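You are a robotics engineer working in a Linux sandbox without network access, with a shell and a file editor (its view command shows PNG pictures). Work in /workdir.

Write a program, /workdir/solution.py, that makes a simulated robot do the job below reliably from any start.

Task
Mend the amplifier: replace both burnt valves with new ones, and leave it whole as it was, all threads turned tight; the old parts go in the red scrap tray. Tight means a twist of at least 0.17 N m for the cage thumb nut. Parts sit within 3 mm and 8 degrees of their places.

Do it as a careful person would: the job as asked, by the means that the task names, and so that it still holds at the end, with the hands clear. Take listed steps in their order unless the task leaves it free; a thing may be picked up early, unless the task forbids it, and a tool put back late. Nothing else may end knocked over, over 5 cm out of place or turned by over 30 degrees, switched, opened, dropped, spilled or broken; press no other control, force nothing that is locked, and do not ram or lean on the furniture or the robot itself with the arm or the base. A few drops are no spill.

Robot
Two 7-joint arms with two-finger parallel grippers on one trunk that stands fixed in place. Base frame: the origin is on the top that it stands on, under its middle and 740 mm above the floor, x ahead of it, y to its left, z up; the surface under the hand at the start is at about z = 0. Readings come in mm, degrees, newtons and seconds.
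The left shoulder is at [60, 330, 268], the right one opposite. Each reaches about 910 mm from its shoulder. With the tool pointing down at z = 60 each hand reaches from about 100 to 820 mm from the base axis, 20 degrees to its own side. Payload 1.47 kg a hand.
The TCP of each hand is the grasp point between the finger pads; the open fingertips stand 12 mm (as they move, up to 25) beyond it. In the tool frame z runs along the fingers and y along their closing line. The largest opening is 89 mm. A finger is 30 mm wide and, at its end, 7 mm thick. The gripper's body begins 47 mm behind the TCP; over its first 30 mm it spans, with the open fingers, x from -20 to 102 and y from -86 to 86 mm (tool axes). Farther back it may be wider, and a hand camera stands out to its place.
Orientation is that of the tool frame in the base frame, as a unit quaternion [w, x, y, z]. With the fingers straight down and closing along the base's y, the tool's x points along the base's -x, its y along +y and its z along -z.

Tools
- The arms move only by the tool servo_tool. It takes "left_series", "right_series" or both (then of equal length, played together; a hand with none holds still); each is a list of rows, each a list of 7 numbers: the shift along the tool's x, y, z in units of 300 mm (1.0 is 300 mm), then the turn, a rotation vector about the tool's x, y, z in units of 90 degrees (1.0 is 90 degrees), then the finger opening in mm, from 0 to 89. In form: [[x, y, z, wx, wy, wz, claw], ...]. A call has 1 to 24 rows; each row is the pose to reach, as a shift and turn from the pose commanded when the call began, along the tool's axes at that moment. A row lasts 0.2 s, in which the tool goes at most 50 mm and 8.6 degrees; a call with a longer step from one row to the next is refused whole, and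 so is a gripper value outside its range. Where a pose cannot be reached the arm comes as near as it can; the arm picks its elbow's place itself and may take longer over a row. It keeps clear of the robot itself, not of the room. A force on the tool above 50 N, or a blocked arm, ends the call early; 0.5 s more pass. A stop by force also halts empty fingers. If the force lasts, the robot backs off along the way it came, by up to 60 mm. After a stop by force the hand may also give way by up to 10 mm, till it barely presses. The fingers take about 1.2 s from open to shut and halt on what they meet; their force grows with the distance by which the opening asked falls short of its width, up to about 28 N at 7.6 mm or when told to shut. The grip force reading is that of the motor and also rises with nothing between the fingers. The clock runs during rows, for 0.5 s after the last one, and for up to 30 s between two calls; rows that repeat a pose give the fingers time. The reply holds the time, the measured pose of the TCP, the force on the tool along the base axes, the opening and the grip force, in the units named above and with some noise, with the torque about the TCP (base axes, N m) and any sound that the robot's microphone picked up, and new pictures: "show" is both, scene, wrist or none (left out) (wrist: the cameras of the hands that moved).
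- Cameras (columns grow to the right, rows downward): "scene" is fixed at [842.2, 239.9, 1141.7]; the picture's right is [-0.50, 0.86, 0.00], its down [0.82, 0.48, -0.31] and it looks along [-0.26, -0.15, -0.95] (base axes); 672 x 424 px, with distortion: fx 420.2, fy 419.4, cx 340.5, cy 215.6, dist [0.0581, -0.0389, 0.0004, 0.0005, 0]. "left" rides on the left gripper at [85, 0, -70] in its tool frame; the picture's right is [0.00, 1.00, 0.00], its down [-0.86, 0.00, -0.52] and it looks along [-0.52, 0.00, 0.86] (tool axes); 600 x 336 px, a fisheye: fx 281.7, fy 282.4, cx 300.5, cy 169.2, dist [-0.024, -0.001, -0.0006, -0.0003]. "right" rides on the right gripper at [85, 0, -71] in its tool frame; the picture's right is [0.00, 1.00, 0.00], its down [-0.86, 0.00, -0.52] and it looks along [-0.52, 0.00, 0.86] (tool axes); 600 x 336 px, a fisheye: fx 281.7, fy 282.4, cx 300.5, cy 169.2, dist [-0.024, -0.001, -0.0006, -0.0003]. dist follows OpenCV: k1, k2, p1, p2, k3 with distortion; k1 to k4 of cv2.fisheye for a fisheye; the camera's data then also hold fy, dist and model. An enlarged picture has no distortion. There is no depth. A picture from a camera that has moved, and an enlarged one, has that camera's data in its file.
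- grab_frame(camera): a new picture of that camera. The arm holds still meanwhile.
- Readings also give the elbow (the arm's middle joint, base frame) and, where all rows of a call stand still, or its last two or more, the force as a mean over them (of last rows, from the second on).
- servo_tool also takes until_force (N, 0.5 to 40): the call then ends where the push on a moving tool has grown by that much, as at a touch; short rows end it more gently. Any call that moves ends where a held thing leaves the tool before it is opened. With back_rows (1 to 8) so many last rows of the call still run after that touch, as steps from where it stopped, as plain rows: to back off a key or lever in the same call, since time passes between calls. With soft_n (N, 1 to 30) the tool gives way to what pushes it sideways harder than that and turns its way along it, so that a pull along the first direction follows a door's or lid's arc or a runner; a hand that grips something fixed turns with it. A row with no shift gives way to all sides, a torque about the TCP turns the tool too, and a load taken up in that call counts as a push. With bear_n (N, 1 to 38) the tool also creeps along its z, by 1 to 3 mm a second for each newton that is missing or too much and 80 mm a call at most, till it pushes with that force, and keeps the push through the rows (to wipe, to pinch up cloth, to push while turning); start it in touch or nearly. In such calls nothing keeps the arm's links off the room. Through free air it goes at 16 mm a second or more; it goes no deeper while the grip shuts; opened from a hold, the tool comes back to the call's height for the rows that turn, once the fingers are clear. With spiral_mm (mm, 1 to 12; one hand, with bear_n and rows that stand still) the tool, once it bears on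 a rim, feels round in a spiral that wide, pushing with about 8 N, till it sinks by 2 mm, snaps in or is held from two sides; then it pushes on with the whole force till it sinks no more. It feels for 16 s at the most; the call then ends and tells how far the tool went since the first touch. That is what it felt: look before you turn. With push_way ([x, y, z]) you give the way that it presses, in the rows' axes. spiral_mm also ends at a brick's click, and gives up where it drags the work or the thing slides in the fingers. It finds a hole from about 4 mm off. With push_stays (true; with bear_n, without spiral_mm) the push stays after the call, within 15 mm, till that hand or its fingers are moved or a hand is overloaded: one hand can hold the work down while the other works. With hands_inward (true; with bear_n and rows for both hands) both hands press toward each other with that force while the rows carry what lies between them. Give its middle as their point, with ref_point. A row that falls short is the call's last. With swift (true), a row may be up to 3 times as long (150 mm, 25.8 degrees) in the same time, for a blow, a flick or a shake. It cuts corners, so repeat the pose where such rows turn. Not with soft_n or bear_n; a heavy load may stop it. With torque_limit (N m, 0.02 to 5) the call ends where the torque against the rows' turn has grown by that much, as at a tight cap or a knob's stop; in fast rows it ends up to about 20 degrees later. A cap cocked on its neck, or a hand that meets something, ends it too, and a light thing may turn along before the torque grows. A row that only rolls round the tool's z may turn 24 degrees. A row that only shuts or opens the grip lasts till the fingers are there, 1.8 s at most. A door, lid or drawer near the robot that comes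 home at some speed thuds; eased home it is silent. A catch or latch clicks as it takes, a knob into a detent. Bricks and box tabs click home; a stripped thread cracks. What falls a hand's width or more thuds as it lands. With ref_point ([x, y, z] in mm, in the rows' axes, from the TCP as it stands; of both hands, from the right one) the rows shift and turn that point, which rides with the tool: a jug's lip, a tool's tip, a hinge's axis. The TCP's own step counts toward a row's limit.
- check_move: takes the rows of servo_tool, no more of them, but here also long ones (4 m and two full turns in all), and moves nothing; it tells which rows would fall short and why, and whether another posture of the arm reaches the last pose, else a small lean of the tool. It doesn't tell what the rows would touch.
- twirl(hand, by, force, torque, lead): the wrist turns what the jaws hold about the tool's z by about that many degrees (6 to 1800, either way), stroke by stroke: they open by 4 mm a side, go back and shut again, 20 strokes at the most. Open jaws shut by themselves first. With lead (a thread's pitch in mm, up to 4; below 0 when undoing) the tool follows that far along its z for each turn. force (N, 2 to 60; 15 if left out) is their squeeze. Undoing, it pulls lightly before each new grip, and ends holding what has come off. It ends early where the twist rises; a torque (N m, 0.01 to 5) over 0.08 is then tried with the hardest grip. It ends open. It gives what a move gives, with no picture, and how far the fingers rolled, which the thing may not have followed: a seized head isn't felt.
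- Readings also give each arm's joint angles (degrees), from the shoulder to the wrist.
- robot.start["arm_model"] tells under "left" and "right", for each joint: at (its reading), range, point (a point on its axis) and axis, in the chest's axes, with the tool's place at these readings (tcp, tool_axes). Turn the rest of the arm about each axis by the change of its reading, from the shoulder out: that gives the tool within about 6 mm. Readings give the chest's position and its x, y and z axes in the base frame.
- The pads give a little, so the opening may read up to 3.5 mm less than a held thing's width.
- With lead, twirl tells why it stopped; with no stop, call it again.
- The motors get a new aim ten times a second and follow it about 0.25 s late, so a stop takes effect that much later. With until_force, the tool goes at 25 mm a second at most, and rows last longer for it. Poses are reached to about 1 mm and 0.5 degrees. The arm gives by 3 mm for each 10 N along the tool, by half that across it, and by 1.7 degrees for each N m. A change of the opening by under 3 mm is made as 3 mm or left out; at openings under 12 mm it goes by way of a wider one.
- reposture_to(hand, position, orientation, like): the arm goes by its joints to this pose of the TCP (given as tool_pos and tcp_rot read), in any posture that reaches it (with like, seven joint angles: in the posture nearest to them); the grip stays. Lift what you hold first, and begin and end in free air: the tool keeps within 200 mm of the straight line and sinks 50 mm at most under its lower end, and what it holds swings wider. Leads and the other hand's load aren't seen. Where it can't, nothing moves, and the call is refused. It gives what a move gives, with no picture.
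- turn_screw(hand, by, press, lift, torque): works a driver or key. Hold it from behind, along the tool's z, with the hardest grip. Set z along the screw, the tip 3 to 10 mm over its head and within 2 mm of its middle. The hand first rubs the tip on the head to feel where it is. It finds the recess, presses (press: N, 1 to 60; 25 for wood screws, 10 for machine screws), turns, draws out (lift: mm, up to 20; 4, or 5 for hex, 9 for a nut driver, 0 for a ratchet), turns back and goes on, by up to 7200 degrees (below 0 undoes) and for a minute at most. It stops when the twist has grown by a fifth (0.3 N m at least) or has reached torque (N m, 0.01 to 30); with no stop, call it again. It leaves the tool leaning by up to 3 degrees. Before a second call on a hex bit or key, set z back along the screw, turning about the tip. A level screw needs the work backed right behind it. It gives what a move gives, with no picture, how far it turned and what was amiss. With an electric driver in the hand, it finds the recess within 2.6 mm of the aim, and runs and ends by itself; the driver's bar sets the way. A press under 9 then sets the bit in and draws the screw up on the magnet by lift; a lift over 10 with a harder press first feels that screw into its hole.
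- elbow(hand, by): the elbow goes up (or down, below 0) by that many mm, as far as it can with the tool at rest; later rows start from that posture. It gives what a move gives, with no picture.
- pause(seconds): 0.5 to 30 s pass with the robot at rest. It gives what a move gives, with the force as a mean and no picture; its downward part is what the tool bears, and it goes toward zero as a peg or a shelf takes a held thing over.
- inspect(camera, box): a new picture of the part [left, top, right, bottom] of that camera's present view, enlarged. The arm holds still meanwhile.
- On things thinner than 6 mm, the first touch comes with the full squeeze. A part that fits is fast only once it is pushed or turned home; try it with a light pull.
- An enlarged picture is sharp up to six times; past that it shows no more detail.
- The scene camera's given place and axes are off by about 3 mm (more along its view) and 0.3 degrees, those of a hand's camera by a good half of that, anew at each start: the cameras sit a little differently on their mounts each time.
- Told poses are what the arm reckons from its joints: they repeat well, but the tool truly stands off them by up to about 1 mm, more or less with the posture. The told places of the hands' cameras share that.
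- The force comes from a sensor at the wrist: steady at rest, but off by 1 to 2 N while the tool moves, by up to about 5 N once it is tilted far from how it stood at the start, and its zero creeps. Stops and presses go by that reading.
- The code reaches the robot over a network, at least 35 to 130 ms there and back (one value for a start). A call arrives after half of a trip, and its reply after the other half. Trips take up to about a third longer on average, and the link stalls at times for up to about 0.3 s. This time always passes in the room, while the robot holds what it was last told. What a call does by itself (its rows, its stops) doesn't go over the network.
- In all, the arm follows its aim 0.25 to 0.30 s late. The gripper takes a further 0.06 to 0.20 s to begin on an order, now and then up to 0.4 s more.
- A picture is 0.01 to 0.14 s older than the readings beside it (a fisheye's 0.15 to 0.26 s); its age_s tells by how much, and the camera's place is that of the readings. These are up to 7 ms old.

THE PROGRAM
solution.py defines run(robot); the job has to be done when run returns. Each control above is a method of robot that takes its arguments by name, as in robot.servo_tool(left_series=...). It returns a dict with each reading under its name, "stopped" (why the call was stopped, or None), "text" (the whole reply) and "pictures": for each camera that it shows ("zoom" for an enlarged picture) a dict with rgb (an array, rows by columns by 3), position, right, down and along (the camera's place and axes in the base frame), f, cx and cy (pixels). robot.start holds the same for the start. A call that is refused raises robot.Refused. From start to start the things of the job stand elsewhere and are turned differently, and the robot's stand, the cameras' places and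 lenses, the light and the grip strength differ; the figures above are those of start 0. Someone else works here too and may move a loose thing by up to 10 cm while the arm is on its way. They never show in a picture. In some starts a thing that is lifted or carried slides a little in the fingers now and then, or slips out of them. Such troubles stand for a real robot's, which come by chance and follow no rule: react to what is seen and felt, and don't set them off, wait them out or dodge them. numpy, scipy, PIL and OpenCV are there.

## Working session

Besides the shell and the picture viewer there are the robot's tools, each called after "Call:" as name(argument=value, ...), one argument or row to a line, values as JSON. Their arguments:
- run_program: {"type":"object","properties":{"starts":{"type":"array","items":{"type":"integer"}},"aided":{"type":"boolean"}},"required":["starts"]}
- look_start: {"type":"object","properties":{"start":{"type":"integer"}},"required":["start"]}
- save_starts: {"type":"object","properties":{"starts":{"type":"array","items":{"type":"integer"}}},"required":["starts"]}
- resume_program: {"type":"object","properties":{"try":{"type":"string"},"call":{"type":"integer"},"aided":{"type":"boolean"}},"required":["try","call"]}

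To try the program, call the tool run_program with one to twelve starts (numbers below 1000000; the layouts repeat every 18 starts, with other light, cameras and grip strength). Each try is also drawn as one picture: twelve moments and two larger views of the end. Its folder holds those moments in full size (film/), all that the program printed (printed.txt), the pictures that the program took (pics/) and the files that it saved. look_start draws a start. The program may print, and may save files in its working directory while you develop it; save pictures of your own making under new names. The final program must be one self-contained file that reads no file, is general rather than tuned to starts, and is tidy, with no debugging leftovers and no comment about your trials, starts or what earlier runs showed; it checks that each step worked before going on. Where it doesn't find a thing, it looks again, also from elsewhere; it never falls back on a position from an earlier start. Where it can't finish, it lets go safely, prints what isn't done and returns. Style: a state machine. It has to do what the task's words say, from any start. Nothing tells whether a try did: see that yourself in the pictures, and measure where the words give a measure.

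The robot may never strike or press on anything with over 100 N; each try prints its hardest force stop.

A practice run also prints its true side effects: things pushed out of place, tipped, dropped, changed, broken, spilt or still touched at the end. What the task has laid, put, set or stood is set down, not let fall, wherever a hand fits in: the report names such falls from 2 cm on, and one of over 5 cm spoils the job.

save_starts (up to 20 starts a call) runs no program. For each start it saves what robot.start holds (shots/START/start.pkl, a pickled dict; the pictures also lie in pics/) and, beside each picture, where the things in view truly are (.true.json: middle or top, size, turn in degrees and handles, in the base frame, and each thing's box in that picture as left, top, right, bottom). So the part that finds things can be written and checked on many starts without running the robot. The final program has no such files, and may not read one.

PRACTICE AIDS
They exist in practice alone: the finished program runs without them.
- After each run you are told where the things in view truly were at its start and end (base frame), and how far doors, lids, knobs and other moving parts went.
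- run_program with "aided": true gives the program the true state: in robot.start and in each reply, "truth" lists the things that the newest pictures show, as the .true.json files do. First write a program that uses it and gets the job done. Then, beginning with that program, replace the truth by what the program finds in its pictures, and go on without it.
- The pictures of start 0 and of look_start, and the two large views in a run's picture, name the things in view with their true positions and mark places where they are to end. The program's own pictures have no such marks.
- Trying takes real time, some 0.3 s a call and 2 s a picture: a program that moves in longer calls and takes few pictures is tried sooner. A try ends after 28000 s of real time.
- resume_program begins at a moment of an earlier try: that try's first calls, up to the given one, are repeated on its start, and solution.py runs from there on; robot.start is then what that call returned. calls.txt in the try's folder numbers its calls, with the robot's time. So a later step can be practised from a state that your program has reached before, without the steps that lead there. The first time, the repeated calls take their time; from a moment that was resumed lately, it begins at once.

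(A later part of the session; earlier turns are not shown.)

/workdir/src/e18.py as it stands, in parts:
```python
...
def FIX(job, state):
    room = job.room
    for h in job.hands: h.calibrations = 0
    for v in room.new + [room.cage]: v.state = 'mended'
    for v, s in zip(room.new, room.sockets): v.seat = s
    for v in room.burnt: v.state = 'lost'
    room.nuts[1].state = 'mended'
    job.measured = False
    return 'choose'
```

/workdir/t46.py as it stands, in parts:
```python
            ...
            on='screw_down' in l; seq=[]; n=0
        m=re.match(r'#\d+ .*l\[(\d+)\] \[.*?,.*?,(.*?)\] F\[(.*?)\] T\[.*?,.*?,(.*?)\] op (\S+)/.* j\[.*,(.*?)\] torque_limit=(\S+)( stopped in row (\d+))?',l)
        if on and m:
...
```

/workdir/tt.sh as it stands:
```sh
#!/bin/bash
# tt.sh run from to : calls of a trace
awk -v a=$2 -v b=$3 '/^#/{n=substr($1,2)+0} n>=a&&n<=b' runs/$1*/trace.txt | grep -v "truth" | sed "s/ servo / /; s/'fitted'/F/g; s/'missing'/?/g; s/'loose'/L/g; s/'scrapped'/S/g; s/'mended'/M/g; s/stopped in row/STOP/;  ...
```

```bash
cd /workdir && ./tt.sh 034_start126 195 235 200 | head -60
```

```text
#196 t=427.7 (2r) l[3] [524.7,142.7,130.7] F[-0.3,0.1,-0.5] T[-0.01,-0.05,0.01] op 28.4/28.2 j[39,13,-18,73]
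#197 t=428.7 (2r) l[2] [522.2,144.2,130.0] F[-0.2,0.2,-0.1] T[-0.02,-0.03,0.01] op 28.4/27.5 j[39,13,-18,73]
#198 t=430.1 (2r) l[3] [522.7,144.9,128.5] F[-0.4,-0.1,0.6] T[0.0,-0.03,0.0] op 28.4/28.2 j[39,13,-18,72] until_force=7 STOP 3 : FORCE
#199 t=431.0 (1r) l[1] [522.8,144.9,128.5] F[-0.2,-0.1,0.5] T[0.04,0.01,0.0] op 28.4/28.7 j[39,13,-18,73]
#200 t=432.0 (2r) l[2] [522.8,144.8,128.5] F[-0.4,0.1,0.4] T[0.02,-0.04,0.0] op 28.4/28.0 j[39,13,-18,73]
#201 t=433.3 (3r) l[3] [523.9,144.4,128.4] F[-0.3,0.1,0.5] T[-0.03,-0.04,0.0] op 28.4/28.0 j[39,13,-18,72] until_force=7 STOP 3 : FORCE
#202 t=434.1 (1r) l[1] [522.7,144.2,129.0] F[-0.2,0.0,0.0] T[0.0,-0.04,0.01] op 28.4/28.0 j[39,13,-18,73]
#203 t=435.1 (2r) l[2] [523.8,144.3,129.2] F[-0.2,0.1,-0.1] T[-0.01,-0.04,0.01] op 28.4/28.1 j[39,13,-18,73]
#204 t=436.4 (2r) l[3] [524.4,144.6,128.4] F[-0.1,0.1,0.4] T[0.01,0.01,0.02] op 28.4/28.0 j[39,13,-18,72] until_force=7 STOP 3 : FORCE
#205 t=437.2 (1r) l[1] [524.2,144.6,129.1] F[0.0,0.1,-0.2] T[-0.01,-0.01,0.02] op 28.4/27.4 j[39,13,-18,72]
#206 t=438.3 (2r) l[2] [525.3,144.7,128.7] F[0.0,0.0,-0.1] T[0.02,-0.01,0.01] op 28.4/27.6 j[39,13,-18,72]
#207 t=439.6 (2r) l[3] [525.5,143.8,128.5] F[-0.1,0.0,0.4] T[0.02,-0.04,0.0] op 28.4/28.4 j[39,13,-17,72] until_force=7 STOP 3 : FORCE
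#208 t=440.4 (1r) l[1] [524.7,144.0,129.2] F[-0.1,-0.1,-0.1] T[0.02,-0.03,0.01] op 28.4/27.9 j[39,13,-17,73]
#209 t=441.4 (2r) l[2] [526.3,144.2,128.8] F[-0.1,-0.1,-0.1] T[0.02,-0.02,0.01] op 28.4/28.4 j[39,13,-17,72]
#210 t=442.8 (2r) l[3] [526.8,143.9,128.6] F[-0.2,0.2,0.6] T[0.0,-0.02,0.01] op 28.4/28.1 j[39,14,-17,72] until_force=7 STOP 3 : FORCE
#211 t=443.6 (1r) l[1] [525.6,143.5,128.4] F[0.0,0.2,0.5] T[-0.02,-0.02,0.01] op 28.4/28.0 j[39,13,-17,72]
#212 t=444.6 (2r) l[2] [521.8,142.8,128.2] F[-0.2,0.2,0.5] T[-0.04,-0.01,0.0] op 28.4/27.8 j[39,13,-17,73]
#213 t=445.9 (3r) l[3] [523.5,142.9,124.4] F[-0.3,0.5,4.8] T[0.06,-0.1,-0.01] op 28.4/27.7 j[39,13,-17,73] until_force=7
#214 t=447.1 (2r) l[3] [522.0,142.9,128.4] F[-0.2,0.1,0.0] T[0.0,-0.04,0.0] op 28.4/28.2 j[39,13,-17,73]
#215 t=448.1 (2r) l[2] [522.7,143.0,128.4] F[-0.4,0.0,-0.1] T[-0.1,-0.03,0.0] op 28.4/28.1 j[39,13,-17,73]
#216 t=449.3 (2r) l[3] [524.1,142.8,124.1] F[-1.4,0.5,5.3] T[0.02,0.03,-0.02] op 28.4/28.0 j[39,14,-17,73] until_force=7
#217 t=450.5 (3r) l[3] [523.0,142.8,128.1] F[-0.2,-0.2,-0.4] T[-0.07,-0.05,0.0] op 28.4/28.1 j[39,13,-17,73]
#218 t=451.6 (2r) l[2] [524.3,143.4,128.8] F[-0.1,-0.1,-0.2] T[0.01,-0.02,0.0] op 28.4/27.7 j[39,13,-17,73]
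#219 t=452.8 (2r) l[3] [524.6,142.7,124.4] F[-1.2,0.3,5.2] T[0.04,0.02,-0.01] op 28.4/28.0 j[39,14,-17,73] until_force=7
#220 t=454.0 (2r) l[3] [524.0,143.5,128.4] F[-0.4,0.2,-0.3] T[-0.04,-0.07,0.01] op 28.4/27.8 j[39,13,-17,73]
#221 t=455.0 (2r) l[2] [525.1,143.4,128.2] F[-0.2,0.1,-0.5] T[-0.02,-0.04,0.0] op 28.4/28.1 j[39,13,-17,73]
#222 t=456.4 (2r) l[3] [525.1,143.0,126.7] F[-0.7,0.1,0.8] T[-0.03,0.0,0.01] op 28.4/27.5 j[38,13,-17,73] until_force=7 STOP 3 : FORCE
#223 t=457.2 (1r) l[1] [524.9,143.1,128.6] F[-0.1,0.2,-0.3] T[-0.03,-0.02,-0.01] op 28.4/27.9 j[39,13,-17,73]
#224 t=458.2 (2r) l[2] [526.0,143.3,128.2] F[-0.1,0.3,-0.4] T[-0.04,-0.02,-0.01] op 28.4/28.3 j[38,13,-17,73]
#225 t=459.5 (2r) l[3] [525.7,143.1,127.3] F[-1.1,0.2,0.4] T[0.01,0.01,0.0] op 28.4/28.1 j[38,14,-17,73] until_force=7 STOP 3 : FORCE
#226 t=460.4 (1r) l[1] [525.6,142.9,129.1] F[-0.5,0.1,-0.2] T[0.0,-0.09,0.01] op 28.4/27.6 j[38,13,-17,73]
#227 t=461.4 (2r) l[2] [521.7,142.3,128.8] F[-0.1,0.2,0.0] T[-0.02,-0.03,0.01] op 28.4/27.8 j[39,13,-17,73]
#228 t=462.6 (3r) l[3] [522.3,142.2,128.3] F[-0.1,0.2,0.6] T[-0.05,-0.04,0.01] op 28.4/28.2 j[39,13,-17,73] until_force=7 STOP 3 : FORCE
#229 t=463.5 (2r) l[1] [522.2,142.3,129.2] F[-0.1,0.2,-0.1] T[-0.03,-0.02,0.01] op 28.4/28.6 j[39,13,-17,73]
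#230 t=464.5 (2r) l[2] [522.4,142.2,129.4] F[-0.1,0.3,-0.2] T[-0.05,-0.02,0.01] op 28.4/27.9 j[39,13,-17,73]
#231 t=465.7 (3r) l[3] [523.6,142.2,124.2] F[-0.5,1.1,5.2] T[0.1,0.01,-0.01] op 28.4/28.1 j[38,13,-17,73] until_force=7
#232 t=466.9 (2r) l[3] [523.0,142.4,128.3] F[-0.1,0.4,-0.7] T[-0.05,-0.03,0.0] op 28.4/27.7 j[38,13,-17,73]
#233 t=468.0 (2r) l[2] [523.8,142.4,128.9] F[-0.3,0.4,-0.2] T[-0.05,-0.04,0.01] op 28.4/27.3 j[38,13,-17,73]
#234 t=469.2 (2r) l[3] [524.3,142.1,124.5] F[-0.9,1.7,5.4] T[0.05,0.01,-0.02] op 28.4/28.0 j[38,14,-17,73] until_force=7
#235 t=470.4 (2r) l[3] [523.8,142.1,128.7] F[-0.4,0.2,-0.3] T[-0.02,-0.06,-0.01] op 28.4/27.5 j[38,13,-17,73]
```

```bash
cd /workdir && for r in runs/029_* runs/032_*; do awk -v r=$(basename $r) '/^== /{st=$2} /^#/{ if ($0 ~ /spiral_mm/) { print r, st; print "   " substr(prev,1,150); print "   " substr($0,1,260)}; prev=$0 }' $r/trace.txt; done | sed 's/ servo / /; s/op [0-9.\/]* j\[[^]]*\]//; s/the left tool went since the first touch/went/; s/stopped in row/STOP/; s/(left hand)//; s/T\[[^]]*\]//' | cut -c1-200
```

```text
029_start108 fit_nut
   #317 t=629.2 (5r) l[8] [523.9,100.6,178.2] F[0.0,-0.3,-0.4]   until_force=3 STOP 4 (left
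   #318 t=645.9 (76r) l[2] [523.4,100.6,175.5] F[-0.3,0.1,0.5]   bear_n=6 spiral_mm=3 went: [-0.4, 0.0, 0.0] STOP 2 : it sank and bears again, or is held 
029_start111 plug
   #199 t=403.4 (5r) l[10] [499.5,33.2,128.3] F[0.3,0.6,0.3]   until_force=7 STOP 6 
   #200 t=408.4 (16r) l[2] [499.0,34.2,121.1] F[0.7,-0.1,0.4]   bear_n=10 spiral_mm=4 went: [-1.3, 1.4, -7.2] STOP 2 : it sank and bears again, or is held fro
029_start113 fit_cage
   #236 t=449.3 (4r) l[8] [564.2,65.8,148.2] F[-0.3,0.6,-2.3]   until_force=3 STOP 4 (left
   #237 t=467.3 (72r) l[2] [562.5,63.3,133.3] F[-2.8,0.7,7.0]   bear_n=8 spiral_mm=4 went: [-1.9, -2.4, -3.1]
029_start113 fit_nut
   #293 t=574.8 (5r) l[8] [535.5,5.9,180.5] F[-0.3,0.5,0.0]   until_force=3 STOP 4 (left 
   #294 t=580.9 (23r) l[2] [535.2,7.3,176.5] F[0.3,-0.1,0.6]   bear_n=6 spiral_mm=3 went: [-0.3, 1.4, -3.9] STOP 2 : it sank and bears again, or is h
029_start114 fit_nut
   #438 t=777.1 (5r) l[8] [588.7,-2.8,179.7] F[-0.9,-0.1,0.5]   until_force=3 hardest press of base
   #439 t=780.2 (12r) l[2] [588.1,-2.6,169.6] F[-0.1,-0.6,0.7]   bear_n=6 spiral_mm=3 went: [-0.6, 0.2, -10.1] hardest press of base, trunk or arm so far: 50 N stops so far:
029_start114 fit_nut
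   #471 t=826.1 (5r) l[8] [579.7,6.2,178.2] F[-0.6,-0.1,0.5]   until_force=3 hardest press of base, t
   #472 t=843.6 (65r) l[2] [579.5,7.2,174.3] F[1.1,-0.8,5.7]   bear_n=6 spiral_mm=3 went: [0.1, 1.1, -1.1] hardest press of base, trunk or arm so far: 50 N stops so far: 1
029_start115 fit_nut
   #258 t=499.1 (6r) l[8] [487.8,131.3,179.2] F[0.3,-0.1,-0.5]   until_force=3 STOP 5 (left h
   #259 t=509.0 (44r) l[2] [486.9,131.1,176.1] F[1.0,0.3,0.4]   bear_n=6 spiral_mm=3 went: [-0.3, 0.1, -0.2] STOP 2 : it sank and bears again, or is held f
029_start117 fit_cage
   #246 t=487.2 (3r) l[8] [516.2,125.0,147.3] F[0.0,0.3,-1.9]   until_force=3 hardest press of base,
   #247 t=490.4 (11r) l[2] [514.9,125.1,135.0] F[-0.1,-0.1,-1.7]   bear_n=8 spiral_mm=4 went: [-1.4, 0.2, -12.1] hardest press of base, trunk or arm so far: 56 N stops so far:
029_start117 fit_nut
   #263 t=513.8 (5r) l[8] [533.7,191.8,179.3] F[-0.1,0.2,0.1]   until_force=3 hardest press of base, 
   #264 t=519.8 (27r) l[2] [532.8,191.6,175.3] F[0.4,0.0,0.6]   bear_n=6 spiral_mm=3 went: [-0.8, -0.1, -3.9] hardest press of base, trunk or arm so far: 56 N stops so far: 1 
029_start118 plug
   #171 t=366.0 (5r) l[10] [485.8,53.5,125.6] F[-0.5,-0.6,-0.1]   until_force=7 STOP 6 (lef
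   #172 t=376.4 (31r) l[2] [488.1,57.4,119.7] F[0.1,-1.4,0.3]   bear_n=10 spiral_mm=4 went: [1.8, 3.9, -5.9] STOP 2 : it sank and bears again, or is held f
029_start119 fit_cage
   #217 t=412.4 (4r) l[8] [469.0,77.7,148.6] F[1.0,0.7,-2.2]   until_force=3 STOP 4 (left hand
   #218 t=415.3 (12r) l[2] [468.7,78.7,135.7] F[0.9,0.5,-2.1]   bear_n=8 spiral_mm=4 went: [-0.9, 0.4, -11.9] STOP 2 : it sank and bears again, or is held 
032_start121 plug
   #191 t=406.1 (5r) l[10] [561.1,41.3,128.4] F[-0.2,-0.5,1.1]   until_force=7 STOP 6 (left h
   #192 t=410.9 (12r) l[2] [557.8,39.5,121.7] F[0.5,-0.3,0.9]   bear_n=10 spiral_mm=4 went: [-3.4, -2.1, -6.5] STOP 2 : it sank and bears again, or is held
032_start121 fit_nut
   #329 t=649.3 (4r) l[8] [558.6,-0.9,179.1] F[0.0,0.2,0.0]   until_force=3 STOP 5 (left han
   #330 t=666.8 (61r) l[2] [558.1,-0.9,175.7] F[1.9,6.6,4.2]   bear_n=6 spiral_mm=3 went: [-0.3, 0.0, -0.4]
032_start122 fit_nut
   #301 t=560.2 (5r) l[8] [630.3,89.8,180.6] F[-1.2,0.6,-0.2]   until_force=3 STOP 4 (le
   #302 t=565.7 (24r) l[2] [629.5,90.4,175.9] F[0.6,0.4,0.1]   bear_n=6 spiral_mm=3 went: [-0.4, 0.1, -3.5] STOP 2 : it sank and bears again, or is hel
032_start122 fit_nut
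   #341 t=655.9 (5r) l[8] [593.5,-40.2,180.0] F[-1.1,0.7,-0.6]   until_force=3 STOP 4 (l
   #342 t=660.7 (15r) l[2] [592.6,-39.9,175.5] F[-0.4,-0.2,0.2]   bear_n=6 spiral_mm=3 went: [-1.3, 0.2, -4.4] STOP 2 : it sank and bears again, or is 
032_start123 fit_nut
   #260 t=491.3 (5r) l[8] [653.0,160.3,179.2] F[-0.7,-0.6,-0.2]   until_force=3 STOP 5 (left
   #261 t=497.1 (21r) l[2] [652.9,160.2,175.8] F[0.6,-0.9,0.8]   bear_n=6 spiral_mm=3 went: [-0.4, 0.0, -3.6] STOP 2 : it sank and bears again, or is hel
032_start123 fit_nut
   #302 t=584.2 (3r) l[8] [640.6,24.5,179.3] F[-0.8,0.0,-0.6]   until_force=3 STOP 5 (left h
   #303 t=594.2 (41r) l[2] [640.5,25.0,175.8] F[-0.5,0.0,0.5]   bear_n=6 spiral_mm=3 went: [-0.3, 0.2, -0.3] STOP 2 : it sank and bears again, or is held
032_start124 fit_nut
   #368 t=676.9 (5r) l[8] [618.4,-0.3,179.0] F[-1.6,0.5,-0.6]   until_force=3 STOP 5 (lef
   #369 t=680.9 (16r) l[2] [617.6,0.0,175.6] F[0.4,0.0,0.1]   bear_n=6 spiral_mm=3 went: [-1.0, 0.4, 0.1] STOP 2 : it sank and bears again, or is held f
032_start125 plug
   #292 t=577.5 (6r) l[10] [651.2,191.7,127.3] F[-0.5,0.7,1.0]   until_force=7 STOP 7 (left
   #293 t=594.9 (56r) l[2] [652.9,194.7,120.1] F[1.6,2.7,4.6]   bear_n=10 spiral_mm=4 went: [1.5, 2.7, -7.3]
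032_start126 plug
   #203 t=426.5 (4r) l[10] [524.5,142.3,125.8] F[-1.1,0.4,0.4]   until_force=7 STOP 6 (left 
   #204 t=443.8 (45r) l[2] [527.6,144.6,121.3] F[1.7,3.2,7.4]   bear_n=10 spiral_mm=4 went: [2.8, 2.4, -5.4]
032_start130 fit_nut
   #296 t=589.3 (5r) l[8] [489.2,-28.5,179.6] F[-0.1,0.1,-0.3]   until_force=3 STOP 4 (left
   #297 t=595.5 (21r) l[2] [488.2,-28.1,175.8] F[0.4,-0.4,0.6]   bear_n=6 spiral_mm=3 went: [-1.0, 0.4, -3.9] STOP 2 : it sank and bears again, or is held
032_start131 fit_nut
   #292 t=556.3 (4r) l[8] [536.1,4.9,179.8] F[0.0,0.1,0.0]   until_force=3 STOP 4 (left hand
   #293 t=562.4 (21r) l[2] [535.5,5.7,176.1] F[1.0,-0.5,0.4]   bear_n=6 spiral_mm=3 went: [-0.7, 0.8, -3.7] STOP 2 : it sank and bears again, or is held fr
032_start132 fit_nut
   #265 t=507.7 (4r) l[8] [569.9,132.2,179.2] F[-0.8,0.4,0.1]   until_force=3 STOP 5 (left h
   #266 t=525.2 (63r) l[2] [569.4,132.5,175.7] F[5.4,-5.5,0.9]   bear_n=6 spiral_mm=3 went: [-0.2, 0.3, -0.4]
032_start132 fit_nut
   #311 t=632.0 (4r) l[8] [589.2,-3.2,178.7] F[0.1,0.4,0.0]   until_force=3 STOP 5 (left ha
   #312 t=649.5 (54r) l[2] [588.8,-3.0,175.7] F[11.8,2.9,2.0]   bear_n=6 spiral_mm=3 went: [-0.2, -0.1, -0.3]
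032_start135 fit_nut
   #280 t=554.0 (4r) l[8] [497.3,59.9,179.0] F[-0.5,0.8,-0.5]   until_force=3 STOP 5 (left h
   #281 t=559.2 (14r) l[2] [497.0,60.3,175.5] F[0.2,0.4,0.4]   bear_n=6 spiral_mm=3 went: [-0.2, 0.5, -3.5] STOP 2 : it sank and bears again, or is held fr
```

```bash
cd /workdir && grep -n "def ring" -A5 src/a_geom.py; cat runs/032_start124/printed.txt; awk '/^#/{n=substr($1,2)+0} n>=312&&n<=345' runs/032_start124/trace.txt | sed "s/ servo / /; s/'fitted'/F/g; s/'missing'/?/g; s/'loose'/L/g; s/'scrapped'/S/g; s/'mended'/M/g; s/T\[[^]]*\]//" | cut -c1-260
```

```text
lift_part: the left fingers shut to 12 mm on the thumb nut
The amplifier is mended.
#312 t=594.5 (2r) l[1] [564.1,124.2,170.3] F[-0.1,0.2,-0.2]  op 33.1/0.1 j[34,17,-13,24]
#313 t=595.3 (1r) l[1] [563.7,125.0,214.7] F[-0.1,0.5,-0.6]  op 33.1/0.0 j[34,14,-13,25]
== check_seat (call 313) real 1283s [M, L, M, S, S, M, M]
     truth [('valve cag',[591,62,96],113,0),('new valve',[581,86,84],114,0),('new valve',[602,38,84],113,0),('cage thum',[422,258,6],-178,0),('cage thum',[564,124,149],-69,0),('burnt val',[580,383,19],-46,92),('burnt val',[503,385,19],-33,92),('valve blo',[580
#314 t=595.3 (1r) inspe left
     fit sight nut_outline sup 0.78 seen 1.00 moved [-0.3, 1.1, -1.3] 0.0deg -> [564.8,125.4,141.2] yaw 113.3 z[0.0,0.0,1.0]
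== fetch_part (call 314) real 1284s [M, L, M, S, S, M, M]
     truth [('valve cag',[591,62,96],113,0),('new valve',[581,86,84],114,0),('new valve',[602,38,84],113,0),('cage thum',[422,258,6],-178,0),('cage thum',[564,124,149],-69,0),('burnt val',[580,383,19],-46,92),('burnt val',[503,385,19],-33,92),('valve blo',[580
== lift_part (call 314) real 1286s [M, L, M, S, S, M, M]
     truth [('valve cag',[591,62,96],113,0),('new valve',[581,86,84],114,0),('new valve',[602,38,84],113,0),('cage thum',[422,258,6],-178,0),('cage thum',[564,124,149],-69,0),('burnt val',[580,383,19],-46,92),('burnt val',[503,385,19],-33,92),('valve blo',[580
#315 t=601.2 (10r) l[15] [422.9,257.5,77.4] F[-0.3,0.2,-0.2]  op 44.1/0.1 j[29,-3,-18,12]
#316 t=601.2 (1r) inspe left
     fit sight nut_outline sup 0.80 seen 1.00 moved [0.5, 1.4, -0.0] 0.0deg -> [422.9,259.0,-0.0] yaw 0.0 z[0.0,-0.0,1.0]
#317 t=602.1 (1r) l[1] [423.2,259.0,77.5] F[-0.2,0.2,-0.3]  op 44.4/0.0 j[29,-3,-18,12]
#318 t=604.9 (4r) l[11] [423.2,258.2,27.4] F[-0.2,0.3,-0.2]  op 44.1/0.0 j[28,6,-17,8] until_force=5
#319 t=606.3 (2r) l[1] [423.1,258.2,27.3] F[-0.2,0.3,-0.1]  op 12.5/0.0 j[28,6,-17,8]
#320 t=607.7 (1r) l[1] [423.1,258.2,27.3] F[-0.1,0.4,-0.2]  op 44.1/0.1 j[28,6,-17,8]
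#321 t=608.7 (2r) l[2] [422.8,259.3,77.2] F[-0.1,0.3,-0.4]  op 44.1/0.1 j[28,-3,-17,12]
!! SETBACK lift_part
== recover (call 321) real 1307s [M, L, M, S, S, M, M]
     truth [('valve cag',[591,62,96],113,0),('new valve',[581,86,84],114,0),('new valve',[602,38,84],113,0),('cage thum',[415,205,6],180,0),('cage thum',[564,124,149],-69,0),('burnt val',[580,383,19],-46,92),('burnt val',[503,385,19],-33,92)]
#322 t=609.9 (1r) l[2] [422.7,259.2,77.5] F[-0.1,0.3,-0.4]  op 51.9/0.0 j[28,-3,-17,12]
#323 t=612.9 (3r) l[6] [423.0,258.9,137.1] F[-0.2,0.3,-0.3]  op 52.5/0.0 j[27,-12,-16,14] until_force=6
#324 t=613.9 (2r) r[2] [420.9,-379.2,359.4] F[0.0,0.6,0.7]  op 88.7/0.2 j[-19,-22,9,-11]
== survey (call 324) real 1314s [M, ?, M, S, S, M, M]
     truth [('valve cag',[591,62,96],113,0),('new valve',[581,86,84],114,0),('new valve',[602,38,84],113,0),('cage thum',[415,205,6],180,0),('cage thum',[564,124,149],-69,0),('burnt val',[580,383,19],-46,92),('burnt val',[503,385,19],-33,92)]
#325 t=616.1 (4r) l[8] [420.1,380.6,359.0] F[-0.1,0.3,-0.4]  op 88.7/0.0 j[23,-24,-24,2]
#326 t=617.5 (2r) repos l[0] [420.3,380.4,359.9] F[-0.1,0.2,-0.2]  op 88.7/0.2 j[-8,-22,0,-8]
#327 t=619.6 (3r) r[7] [581.3,-302.4,385.4] F[0.3,0.6,0.6]  op 88.7/0.1 j[-16,12,23,96]
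#328 t=619.6 (2r) inspe right
#329 t=621.6 (4r) r[7] [420.5,-379.2,359.0] F[0.2,0.8,0.9]  op 88.7/0.0 j[-19,-22,9,-11]
#330 t=623.9 (4r) l[8] [559.3,163.4,386.1] F[-0.1,0.3,-0.4]  op 88.7/0.2 j[0,12,22,111]
#331 t=623.9 (1r) inspe left
#332 t=626.5 (4r) l[10] [599.6,484.0,386.3] F[-0.2,0.2,-0.2]  op 88.7/0.1 j[-20,20,6,75]
#333 t=626.5 (1r) inspe left
#334 t=626.5 (1r) grab_ scene
     fit furnish <lambda> sup 0.66 seen 1.00 moved [2.4, -3.3, -0.0] 0.7deg -> [591.4,56.7,-0.0] yaw 113.3 z[-0.0,0.0,1.0]
     fit furnish <lambda> sup 0.85 seen 1.00 moved [1.5, 2.9, 0.0] 0.6deg -> [590.5,62.9,0.0] yaw 113.4 z[0.0,-0.0,1.0]
     fit furnish <lambda> sup 0.71 seen 1.00 moved [-0.7, 6.5, -0.0] 1.2deg -> [588.3,66.5,-0.0] yaw 112.8 z[0.0,0.0,1.0]
     fit furnish <lambda> sup 0.91 seen 1.00 moved [-1.2, -1.4, -0.0] 0.2deg -> [587.8,58.6,-0.0] yaw 113.8 z[0.0,-0.0,1.0]
     fit furnish <lambda> sup 0.47 seen 1.00 moved [5.1, -10.7, 0.0] 0.9deg -> [579.1,367.3,0.0] yaw -1.1 z[-0.0,-0.0,1.0]
     fit furnish <lambda> sup 0.43 seen 1.00 moved [-1.9, -0.1, 0.0] 0.0deg -> [572.1,377.9,0.0] yaw -2.0 z[-0.0,-0.0,1.0]
     fit furnish <lambda> sup 0.34 seen 1.00 moved [2.4, 9.6, -0.0] 0.1deg -> [576.4,387.6,-0.0] yaw -1.9 z[-0.0,-0.0,1.0]
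     fit furnish <lambda> sup 0.39 seen 0.99 moved [2.9, -3.5, 0.0] 0.7deg -> [576.9,374.5,0.0] yaw -1.3 z[-0.0,-0.0,1.0]
     fit furnish <lambda> sup 0.66 seen 1.00 moved [2.5, -2.3, 0.0] 0.0deg -> [591.5,56.6,0.0] yaw 113.3 z[0.0,-0.0,1.0]
     fit furnish <lambda> sup 0.85 seen 1.00 moved [1.5, 4.0, -0.0] 0.1deg -> [590.4,62.9,-0.0] yaw 113.4 z[0.0,-0.0,1.0]
     fit furnish <lambda> sup 0.72 seen 1.00 moved [-0.6, 7.5, -0.0] 0.5deg -> [588.3,66.4,-0.0] yaw 112.8 z[0.0,0.0,1.0]
     fit furnish <lambda> sup 0.90 seen 1.00 moved [-1.1, -0.3, -0.0] 0.5deg -> [587.8,58.6,-0.0] yaw 113.8 z[0.0,-0.0,1.0]
     fit furnish tray_outline sup 0.84 seen 1.00 moved [5.4, -15.3, -0.0] 0.4deg -> [561.4,368.7,-0.0] yaw 88.4 z[0.0,-0.0,1.0]
     fit furnish tray_outline sup 0.76 seen 1.00 moved [-1.6, -0.6, 0.0] 0.1deg -> [554.4,383.4,0.0] yaw 87.9 z[-0.0,-0.0,1.0]
     fit furnish tray_outline sup 0.97 seen 1.00 moved [-1.1, 8.4, -0.0] 0.5deg -> [554.9,392.4,-0.0] yaw 88.5 z[-0.0,0.0,1.0]
     fit furnish tray_outline sup 0.91 seen 1.00 moved [-0.7, -5.5, -0.0] 0.4deg -> [555.3,378.5,-0.0] yaw 88.4 z[-0.0,-0.0,1.0]
     fit furnish tray_outline sup 0.61 seen 1.00 moved [-4.3, 6.9, 0.0] 1.9deg -> [605.7,24.9,0.0] yaw 45.9 z[-0.0,-0.0,1.0]
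     fit furnish tray_outline sup 0.59 seen 1.00 moved [1.8, 6.2, 0.0] 2.1deg -> [611.8,24.2,0.0] yaw 41.9 z[0.0,0.0,1.0]
     fit furnish tray_outline sup 0.60 seen 1.00 moved [-2.3, 3.8, -0.0] 1.8deg -> [607.7,21.8,-0.0] yaw 42.2 z[-0.0,-0.0,1.0]
     fit furnish tray_outline sup 0.53 seen 1.00 moved [2.8, 3.7, -0.0] 0.6deg -> [612.8,21.7,-0.0] yaw 43.4 z[-0.0,-0.0,1.0]
     fit furnish tray_outline sup 0.84 seen 1.00 moved [6.5, -16.4, -0.0] 0.6deg -> [561.5,368.7,-0.0] yaw 88.5 z[0.0,-0.0,1.0]
     fit furnish tray_outline sup 0.76 seen 1.00 moved [-0.6, -1.6, -0.0] 0.0deg -> [554.4,383.5,-0.0] yaw 87.9 z[0.0,0.0,1.0]
     fit furnish tray_outline sup 0.97 seen 1.00 moved [-0.2, 7.3, -0.0] 0.4deg -> [554.7,392.4,0.0] yaw 88.2 z[0.0,-0.0,1.0]
     fit furnish tray_outline sup 0.91 seen 1.00 moved [0.3, -6.6, -0.0] 0.6deg -> [555.2,378.5,0.0] yaw 88.4 z[0.0,-0.0,1.0]
     fit furnish block_outline sup 1.00 seen 1.00 moved [2.1, 0.4, -0.0] 0.3deg -> [579.1,-233.6,-0.0] yaw 89.7 z[0.0,-0.0,1.0]
     fit furnish block_outline sup 0.95 seen 1.00 moved [-0.3, 7.2, 0.0] 0.5deg -> [576.7,-226.8,0.0] yaw 90.5 z[0.0,-0.0,1.0]
     fit furnish block_outline sup 0.69 seen 1.00 moved [-0.6, 8.0, 0.0] 1.1deg -> [576.4,-226.0,0.0] yaw 91.1 z[0.0,-0.0,1.0]
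     fit furnish block_outline sup 1.00 seen 1.00 moved [0.5, -0.6, -0.0] 0.1deg -> [577.5,-234.6,-0.0] yaw 90.1 z[0.0,-0.0,1.0]
     fit furnish block_outline sup 0.40 seen 1.00 moved [5.2, -2.9, -0.0] 1.2deg -> [327.2,513.1,-0.0] yaw 88.8 z[0.0,-0.0,1.0]
     fit furnish block_outline sup 0.52 seen 0.56 moved [0.2, 2.1, 0.0] 1.2deg -> [322.2,518.1,0.0] yaw 91.2 z[-0.0,-0.0,1.0]
     fit furnish block_outline sup 0.64 seen 1.00 moved [-0.2, 8.4, -0.0] 1.1deg -> [321.8,524.4,-0.0] yaw 88.9 z[0.0,-0.0,1.0]
     fit furnish block_outline sup 0.73 seen 0.81 moved [-7.7, 0.9, -0.0] 1.5deg -> [314.3,516.9,-0.0] yaw 88.5 z[0.0,-0.0,1.0]
     fit furnish block_outline sup 1.00 seen 1.00 moved [0.6, -0.3, -0.0] 0.0deg -> [579.2,-233.7,-0.0] yaw 89.7 z[-0.0,-0.0,1.0]
     fit furnish block_outline sup 0.95 seen 1.00 moved [-1.7, 6.6, -0.0] 0.6deg -> [576.8,-226.8,-0.0] yaw 90.4 z[-0.0,-0.0,1.0]
     fit furnish block_outline sup 0.69 seen 1.00 moved [-2.2, 7.4, 0.0] 1.2deg -> [576.3,-226.1,-0.0] yaw 91.0 z[-0.0,-0.0,1.0]
     fit furnish block_outline sup 1.00 seen 1.00 moved [-1.0, -1.1, -0.0] 0.4deg -> [577.6,-234.5,-0.0] yaw 90.1 z[-0.0,-0.0,1.0]
== search_seats (call 334) real 1343s [M, ?, M, S, S, M, M]
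     truth [('valve cag',[591,62,96],113,0),('new valve',[581,86,84],114,0),('new valve',[602,38,84],113,0),('cage thum',[415,205,6],180,0),('cage thum',[564,124,149],-69,0),('burnt val',[580,383,19],-46,92),('burnt val',[503,385,19],-33,92),('valve blo',[580,
== search_near (call 334) real 1343s [M, ?, M, S, S, M, M]
     truth [('valve cag',[591,62,96],113,0),('new valve',[581,86,84],114,0),('new valve',[602,38,84],113,0),('cage thum',[415,205,6],180,0),('cage thum',[564,124,149],-69,0),('burnt val',[580,383,19],-46,92),('burnt val',[503,385,19],-33,92),('valve blo',[580,
#335 t=632.4 (10r) l[9] [431.0,281.5,314.2] F[0.0,0.3,-0.3]  op 88.7/0.0 j[-13,-22,17,70]
#336 t=632.4 (1r) inspe left
#337 t=635.3 (5r) l[11] [421.9,232.3,314.6] F[-0.2,0.2,-0.3]  op 88.7/0.1 j[15,-20,0,-76]
#338 t=635.3 (1r) inspe left
      likely nut [[416, 207, 0], [620, 138, 50], [638, 57, 50], [635, 102, 50], [524, 36, 50], [587, 84, 142], [593, 48, 142]]
#339 t=638.6 (4r) l[12] [416.3,185.3,168.7] F[-0.3,0.5,-0.4]  op 88.7/0.1 j[-7,-14,29,107]
#340 t=638.6 (1r) inspe left
#341 t=641.1 (3r) l[9] [399.9,220.3,168.9] F[-0.2,0.2,-0.3]  op 88.7/0.1 j[9,-18,9,-24]
#342 t=641.1 (1r) inspe left
     fit fit_loose_nut nut_outline sup 0.48 seen 1.00 moved [0.3, 0.7, -1.0] 6.1deg -> [414.1,204.8,10.8] yaw 21.7 z[0.95,0.311,-0.029]
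     fit fit_loose_nut nut_outline sup 0.66 seen 1.00 moved [-0.5, -1.8, -0.0] 0.0deg -> [415.8,204.8,-0.0] yaw -0.0 z[-0.0,-0.0,1.0]
== measure (call 342) real 1369s [M, L, M, S, S, M, M]
     truth [('valve cag',[591,62,96],113,0),('new valve',[581,86,84],114,0),('new valve',[602,38,84],113,0),('cage thum',[415,205,6],180,0),('cage thum',[564,124,149],-69,0),('burnt val',[580,383,19],-46,92),('burnt val',[503,385,19],-33,92)]
#343 t=643.8 (5r) l[7] [530.6,109.8,247.6] F[-0.3,0.4,-0.3]  op 88.7/0.1 j[9,9,17,50]
#344 t=643.8 (1r) inspe left
#345 t=645.9 (3r) l[7] [550.9,159.1,247.3] F[-0.2,0.2,-0.4]  op 88.7/0.1 j[1,9,20,-46]
```

```bash
cd /workdir && cat runs/032_start125/printed.txt; awk '/^#/{n=substr($1,2)+0} n>=78&&n<=96' runs/032_start125/trace.txt | sed "s/ servo / /; s/'fitted'/F/g; s/'missing'/?/g; s/'loose'/L/g; s/'scrapped'/S/g; s/'mended'/M/g" | cut -c1-260
```

```text
park: the cage does not come to rest where it should
The amplifier is mended.
#78 t=209.3 (4r) l[1] [651.9,167.5,135.2] F[-1.3,0.7,0.8] T[-0.16,-0.13,-0.12] op 52.0/28.4 j[27,34,-15,-79]
#79 t=210.7 (3r) l[4] [652.1,167.6,152.1] F[-0.6,0.6,-1.1] T[-0.09,0.0,0.02] op 52.0/28.1 j[27,33,-16,-79]
#80 t=212.4 (4r) l[5] [651.8,167.1,253.1] F[-0.1,0.4,-1.3] T[-0.05,-0.01,-0.02] op 52.0/27.9 j[26,30,-15,-77]
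== park (call 80) real 441s [L, L, 'held', F, F, ?, ?]
     truth [('valve cag',[652,166,201],91,0),('new valve',[578,-137,15],-7,92),('new valve',[690,-87,15],-8,92),('cage thum',[518,366,6],152,0),('cage thum',[506,294,6],91,0),('burnt val',[652,140,84],92,0),('burnt val',[651,192,84],92,0),('valve blo',[630,-13
#81 t=212.4 (1r) inspe left
     fit see_load cage_outline sup 0.66 seen 0.92 moved [-3.3, 1.0, -0.7] 0.8deg -> [648.5,167.9,167.2] yaw 91.5 z[0.0,-0.016,1.0]
#82 t=217.4 (10r) l[19] [496.9,151.5,116.2] F[0.1,0.6,-1.4] T[-0.09,0.01,-0.03] op 52.0/27.9 j[36,9,-14,-56]
#83 t=218.7 (2r) l[2] [496.8,151.5,102.0] F[-0.1,0.3,-1.5] T[-0.04,-0.03,-0.02] op 52.0/27.8 j[35,11,-14,-56]
#84 t=219.9 (3r) l[6] [496.7,151.5,99.5] F[0.2,0.6,-0.8] T[-0.05,0.03,-0.02] op 52.0/28.4 j[35,11,-13,-56] until_force=2.5 stopped in row 3 (left hand): FORCE
#85 t=220.8 (2r) l[1] [497.1,151.6,115.9] F[0.0,0.5,-1.3] T[-0.07,0.0,-0.03] op 52.0/28.2 j[35,9,-13,-56]
!! SETBACK park
== recover (call 85) real 460s [L, L, 'held', F, F, ?, ?]
     truth [('valve cag',[497,150,64],105,1),('new valve',[578,-137,15],-7,92),('new valve',[690,-87,15],-8,92),('cage thum',[518,366,6],152,0),('cage thum',[506,294,6],91,0),('burnt val',[652,140,84],92,0),('burnt val',[651,192,84],92,0),('valve blo',[630,-13
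#86 t=221.9 (2r) l[2] [497.1,151.5,115.9] F[0.1,0.5,-1.3] T[-0.06,0.01,-0.03] op 52.0/27.6 j[35,9,-13,-56]
#87 t=223.0 (2r) r[2] [420.0,-380.0,360.0] F[-0.1,-0.4,-0.3] T[0.05,-0.03,0.01] op 88.8/0.1 j[8,-22,-13,-3]
== park (call 87) real 463s [L, L, 'held', F, F, ?, ?]
     truth [('valve cag',[497,150,64],105,1),('new valve',[578,-137,15],-7,92),('new valve',[690,-87,15],-8,92),('cage thum',[518,366,6],152,0),('cage thum',[506,294,6],91,0),('burnt val',[652,140,84],92,0),('burnt val',[651,192,84],92,0),('valve blo',[630,-13
#88 t=223.0 (1r) inspe left
     fit see_load cage_outline sup 0.43 seen 0.88 moved [-0.5, 0.4, -0.7] 0.4deg -> [496.7,151.2,29.3] yaw 105.0 z[0.002,-0.003,1.0]
     fit see_load cage_outline sup 0.97 seen 0.93 moved [1.2, -1.2, -13.2] 0.8deg -> [498.5,149.5,16.8] yaw 105.0 z[-0.003,0.015,1.0]
#89 t=224.7 (3r) l[3] [493.0,150.2,129.5] F[0.0,0.5,-1.3] T[-0.08,-0.01,-0.02] op 52.0/27.6 j[36,7,-13,-54]
#90 t=225.7 (2r) l[2] [492.7,150.5,115.0] F[-0.2,0.5,-1.7] T[-0.07,-0.03,-0.02] op 52.0/27.5 j[35,9,-13,-55]
#91 t=227.5 (3r) l[6] [492.3,150.2,98.6] F[-0.1,0.4,-1.0] T[-0.09,-0.01,-0.04] op 52.0/28.1 j[35,11,-13,-55] until_force=2.5 stopped in row 6 (left hand): FORCE
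#92 t=228.8 (2r) l[1] [492.4,150.2,98.6] F[0.0,0.7,0.6] T[-0.11,-0.02,-0.03] op 65.6/0.1 j[35,11,-13,-55]
#93 t=231.3 (3r) l[5] [492.8,150.1,143.9] F[0.0,0.7,1.0] T[-0.11,-0.01,-0.03] op 65.6/0.1 j[35,6,-13,-54] until_force=6
== measure (call 93) real 478s [L, L, L, F, F, ?, ?]
     truth [('valve cag',[493,149,46],105,0),('new valve',[578,-137,15],-7,92),('new valve',[690,-87,15],-8,92),('cage thum',[518,366,6],152,0),('cage thum',[506,294,6],91,0),('burnt val',[652,140,84],92,0),('burnt val',[651,192,84],92,0),('valve blo',[630,-13
#94 t=233.6 (4r) l[8] [618.4,212.8,246.1] F[0.3,0.6,0.7] T[-0.09,0.03,-0.02] op 88.4/0.0 j[32,20,-24,42]
#95 t=233.6 (1r) inspe left
#96 t=235.9 (3r) l[7] [627.4,265.8,246.3] F[0.0,0.7,0.8] T[-0.1,-0.01,-0.02] op 88.4/0.0 j[19,20,-15,-51]
```

```bash
cd /workdir && cp -r src old/src_ctx10a && grep -n "def ring" -A4 src/*.py | head; cat ed.py; grep -n "bear_n" src/[a-z]_*.py
```

```text
src/e_plan.py:26:def ring(radius, count, z):
src/e_plan.py-27-    return [(*(radius * level(k * 360 / count))[:2], z) for k in range(count)]
src/e_plan.py-28-
src/e_plan.py-29-
src/e_plan.py-30-def both(*values):
def sub(p, old, new):
    p='/workdir/src/'+p if not p.startswith('/') else p
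    s=open(p).read(); assert s.count(old)==1,(p,old,s.count(old)); open(p,'w').write(s.replace(old,new))
def between(p, a, b, new):
    p='/workdir/src/'+p if not p.startswith('/') else p
    s=open(p).read(); assert s.count(a)==1,(p,a,s.count(a)); i=s.index(a); j=s.index(b,i); open(p,'w').write(s[:i]+new+s[j:])
src/b_arm.py:144:            elif stopped or "bear_n" in options or (distance > 15 or angle > 5) and norm(self.force) < 10:
src/h_hand.py:183:        stopped = self.play([(start, self.claw)] * 2, bear_n=force, push_way=way, spiral_mm=spiral)
src/i_job.py:582:        hand.go(hand.aim.moved(way * 2 * ROLL), step=4, rest=2, bear_n=3)
```

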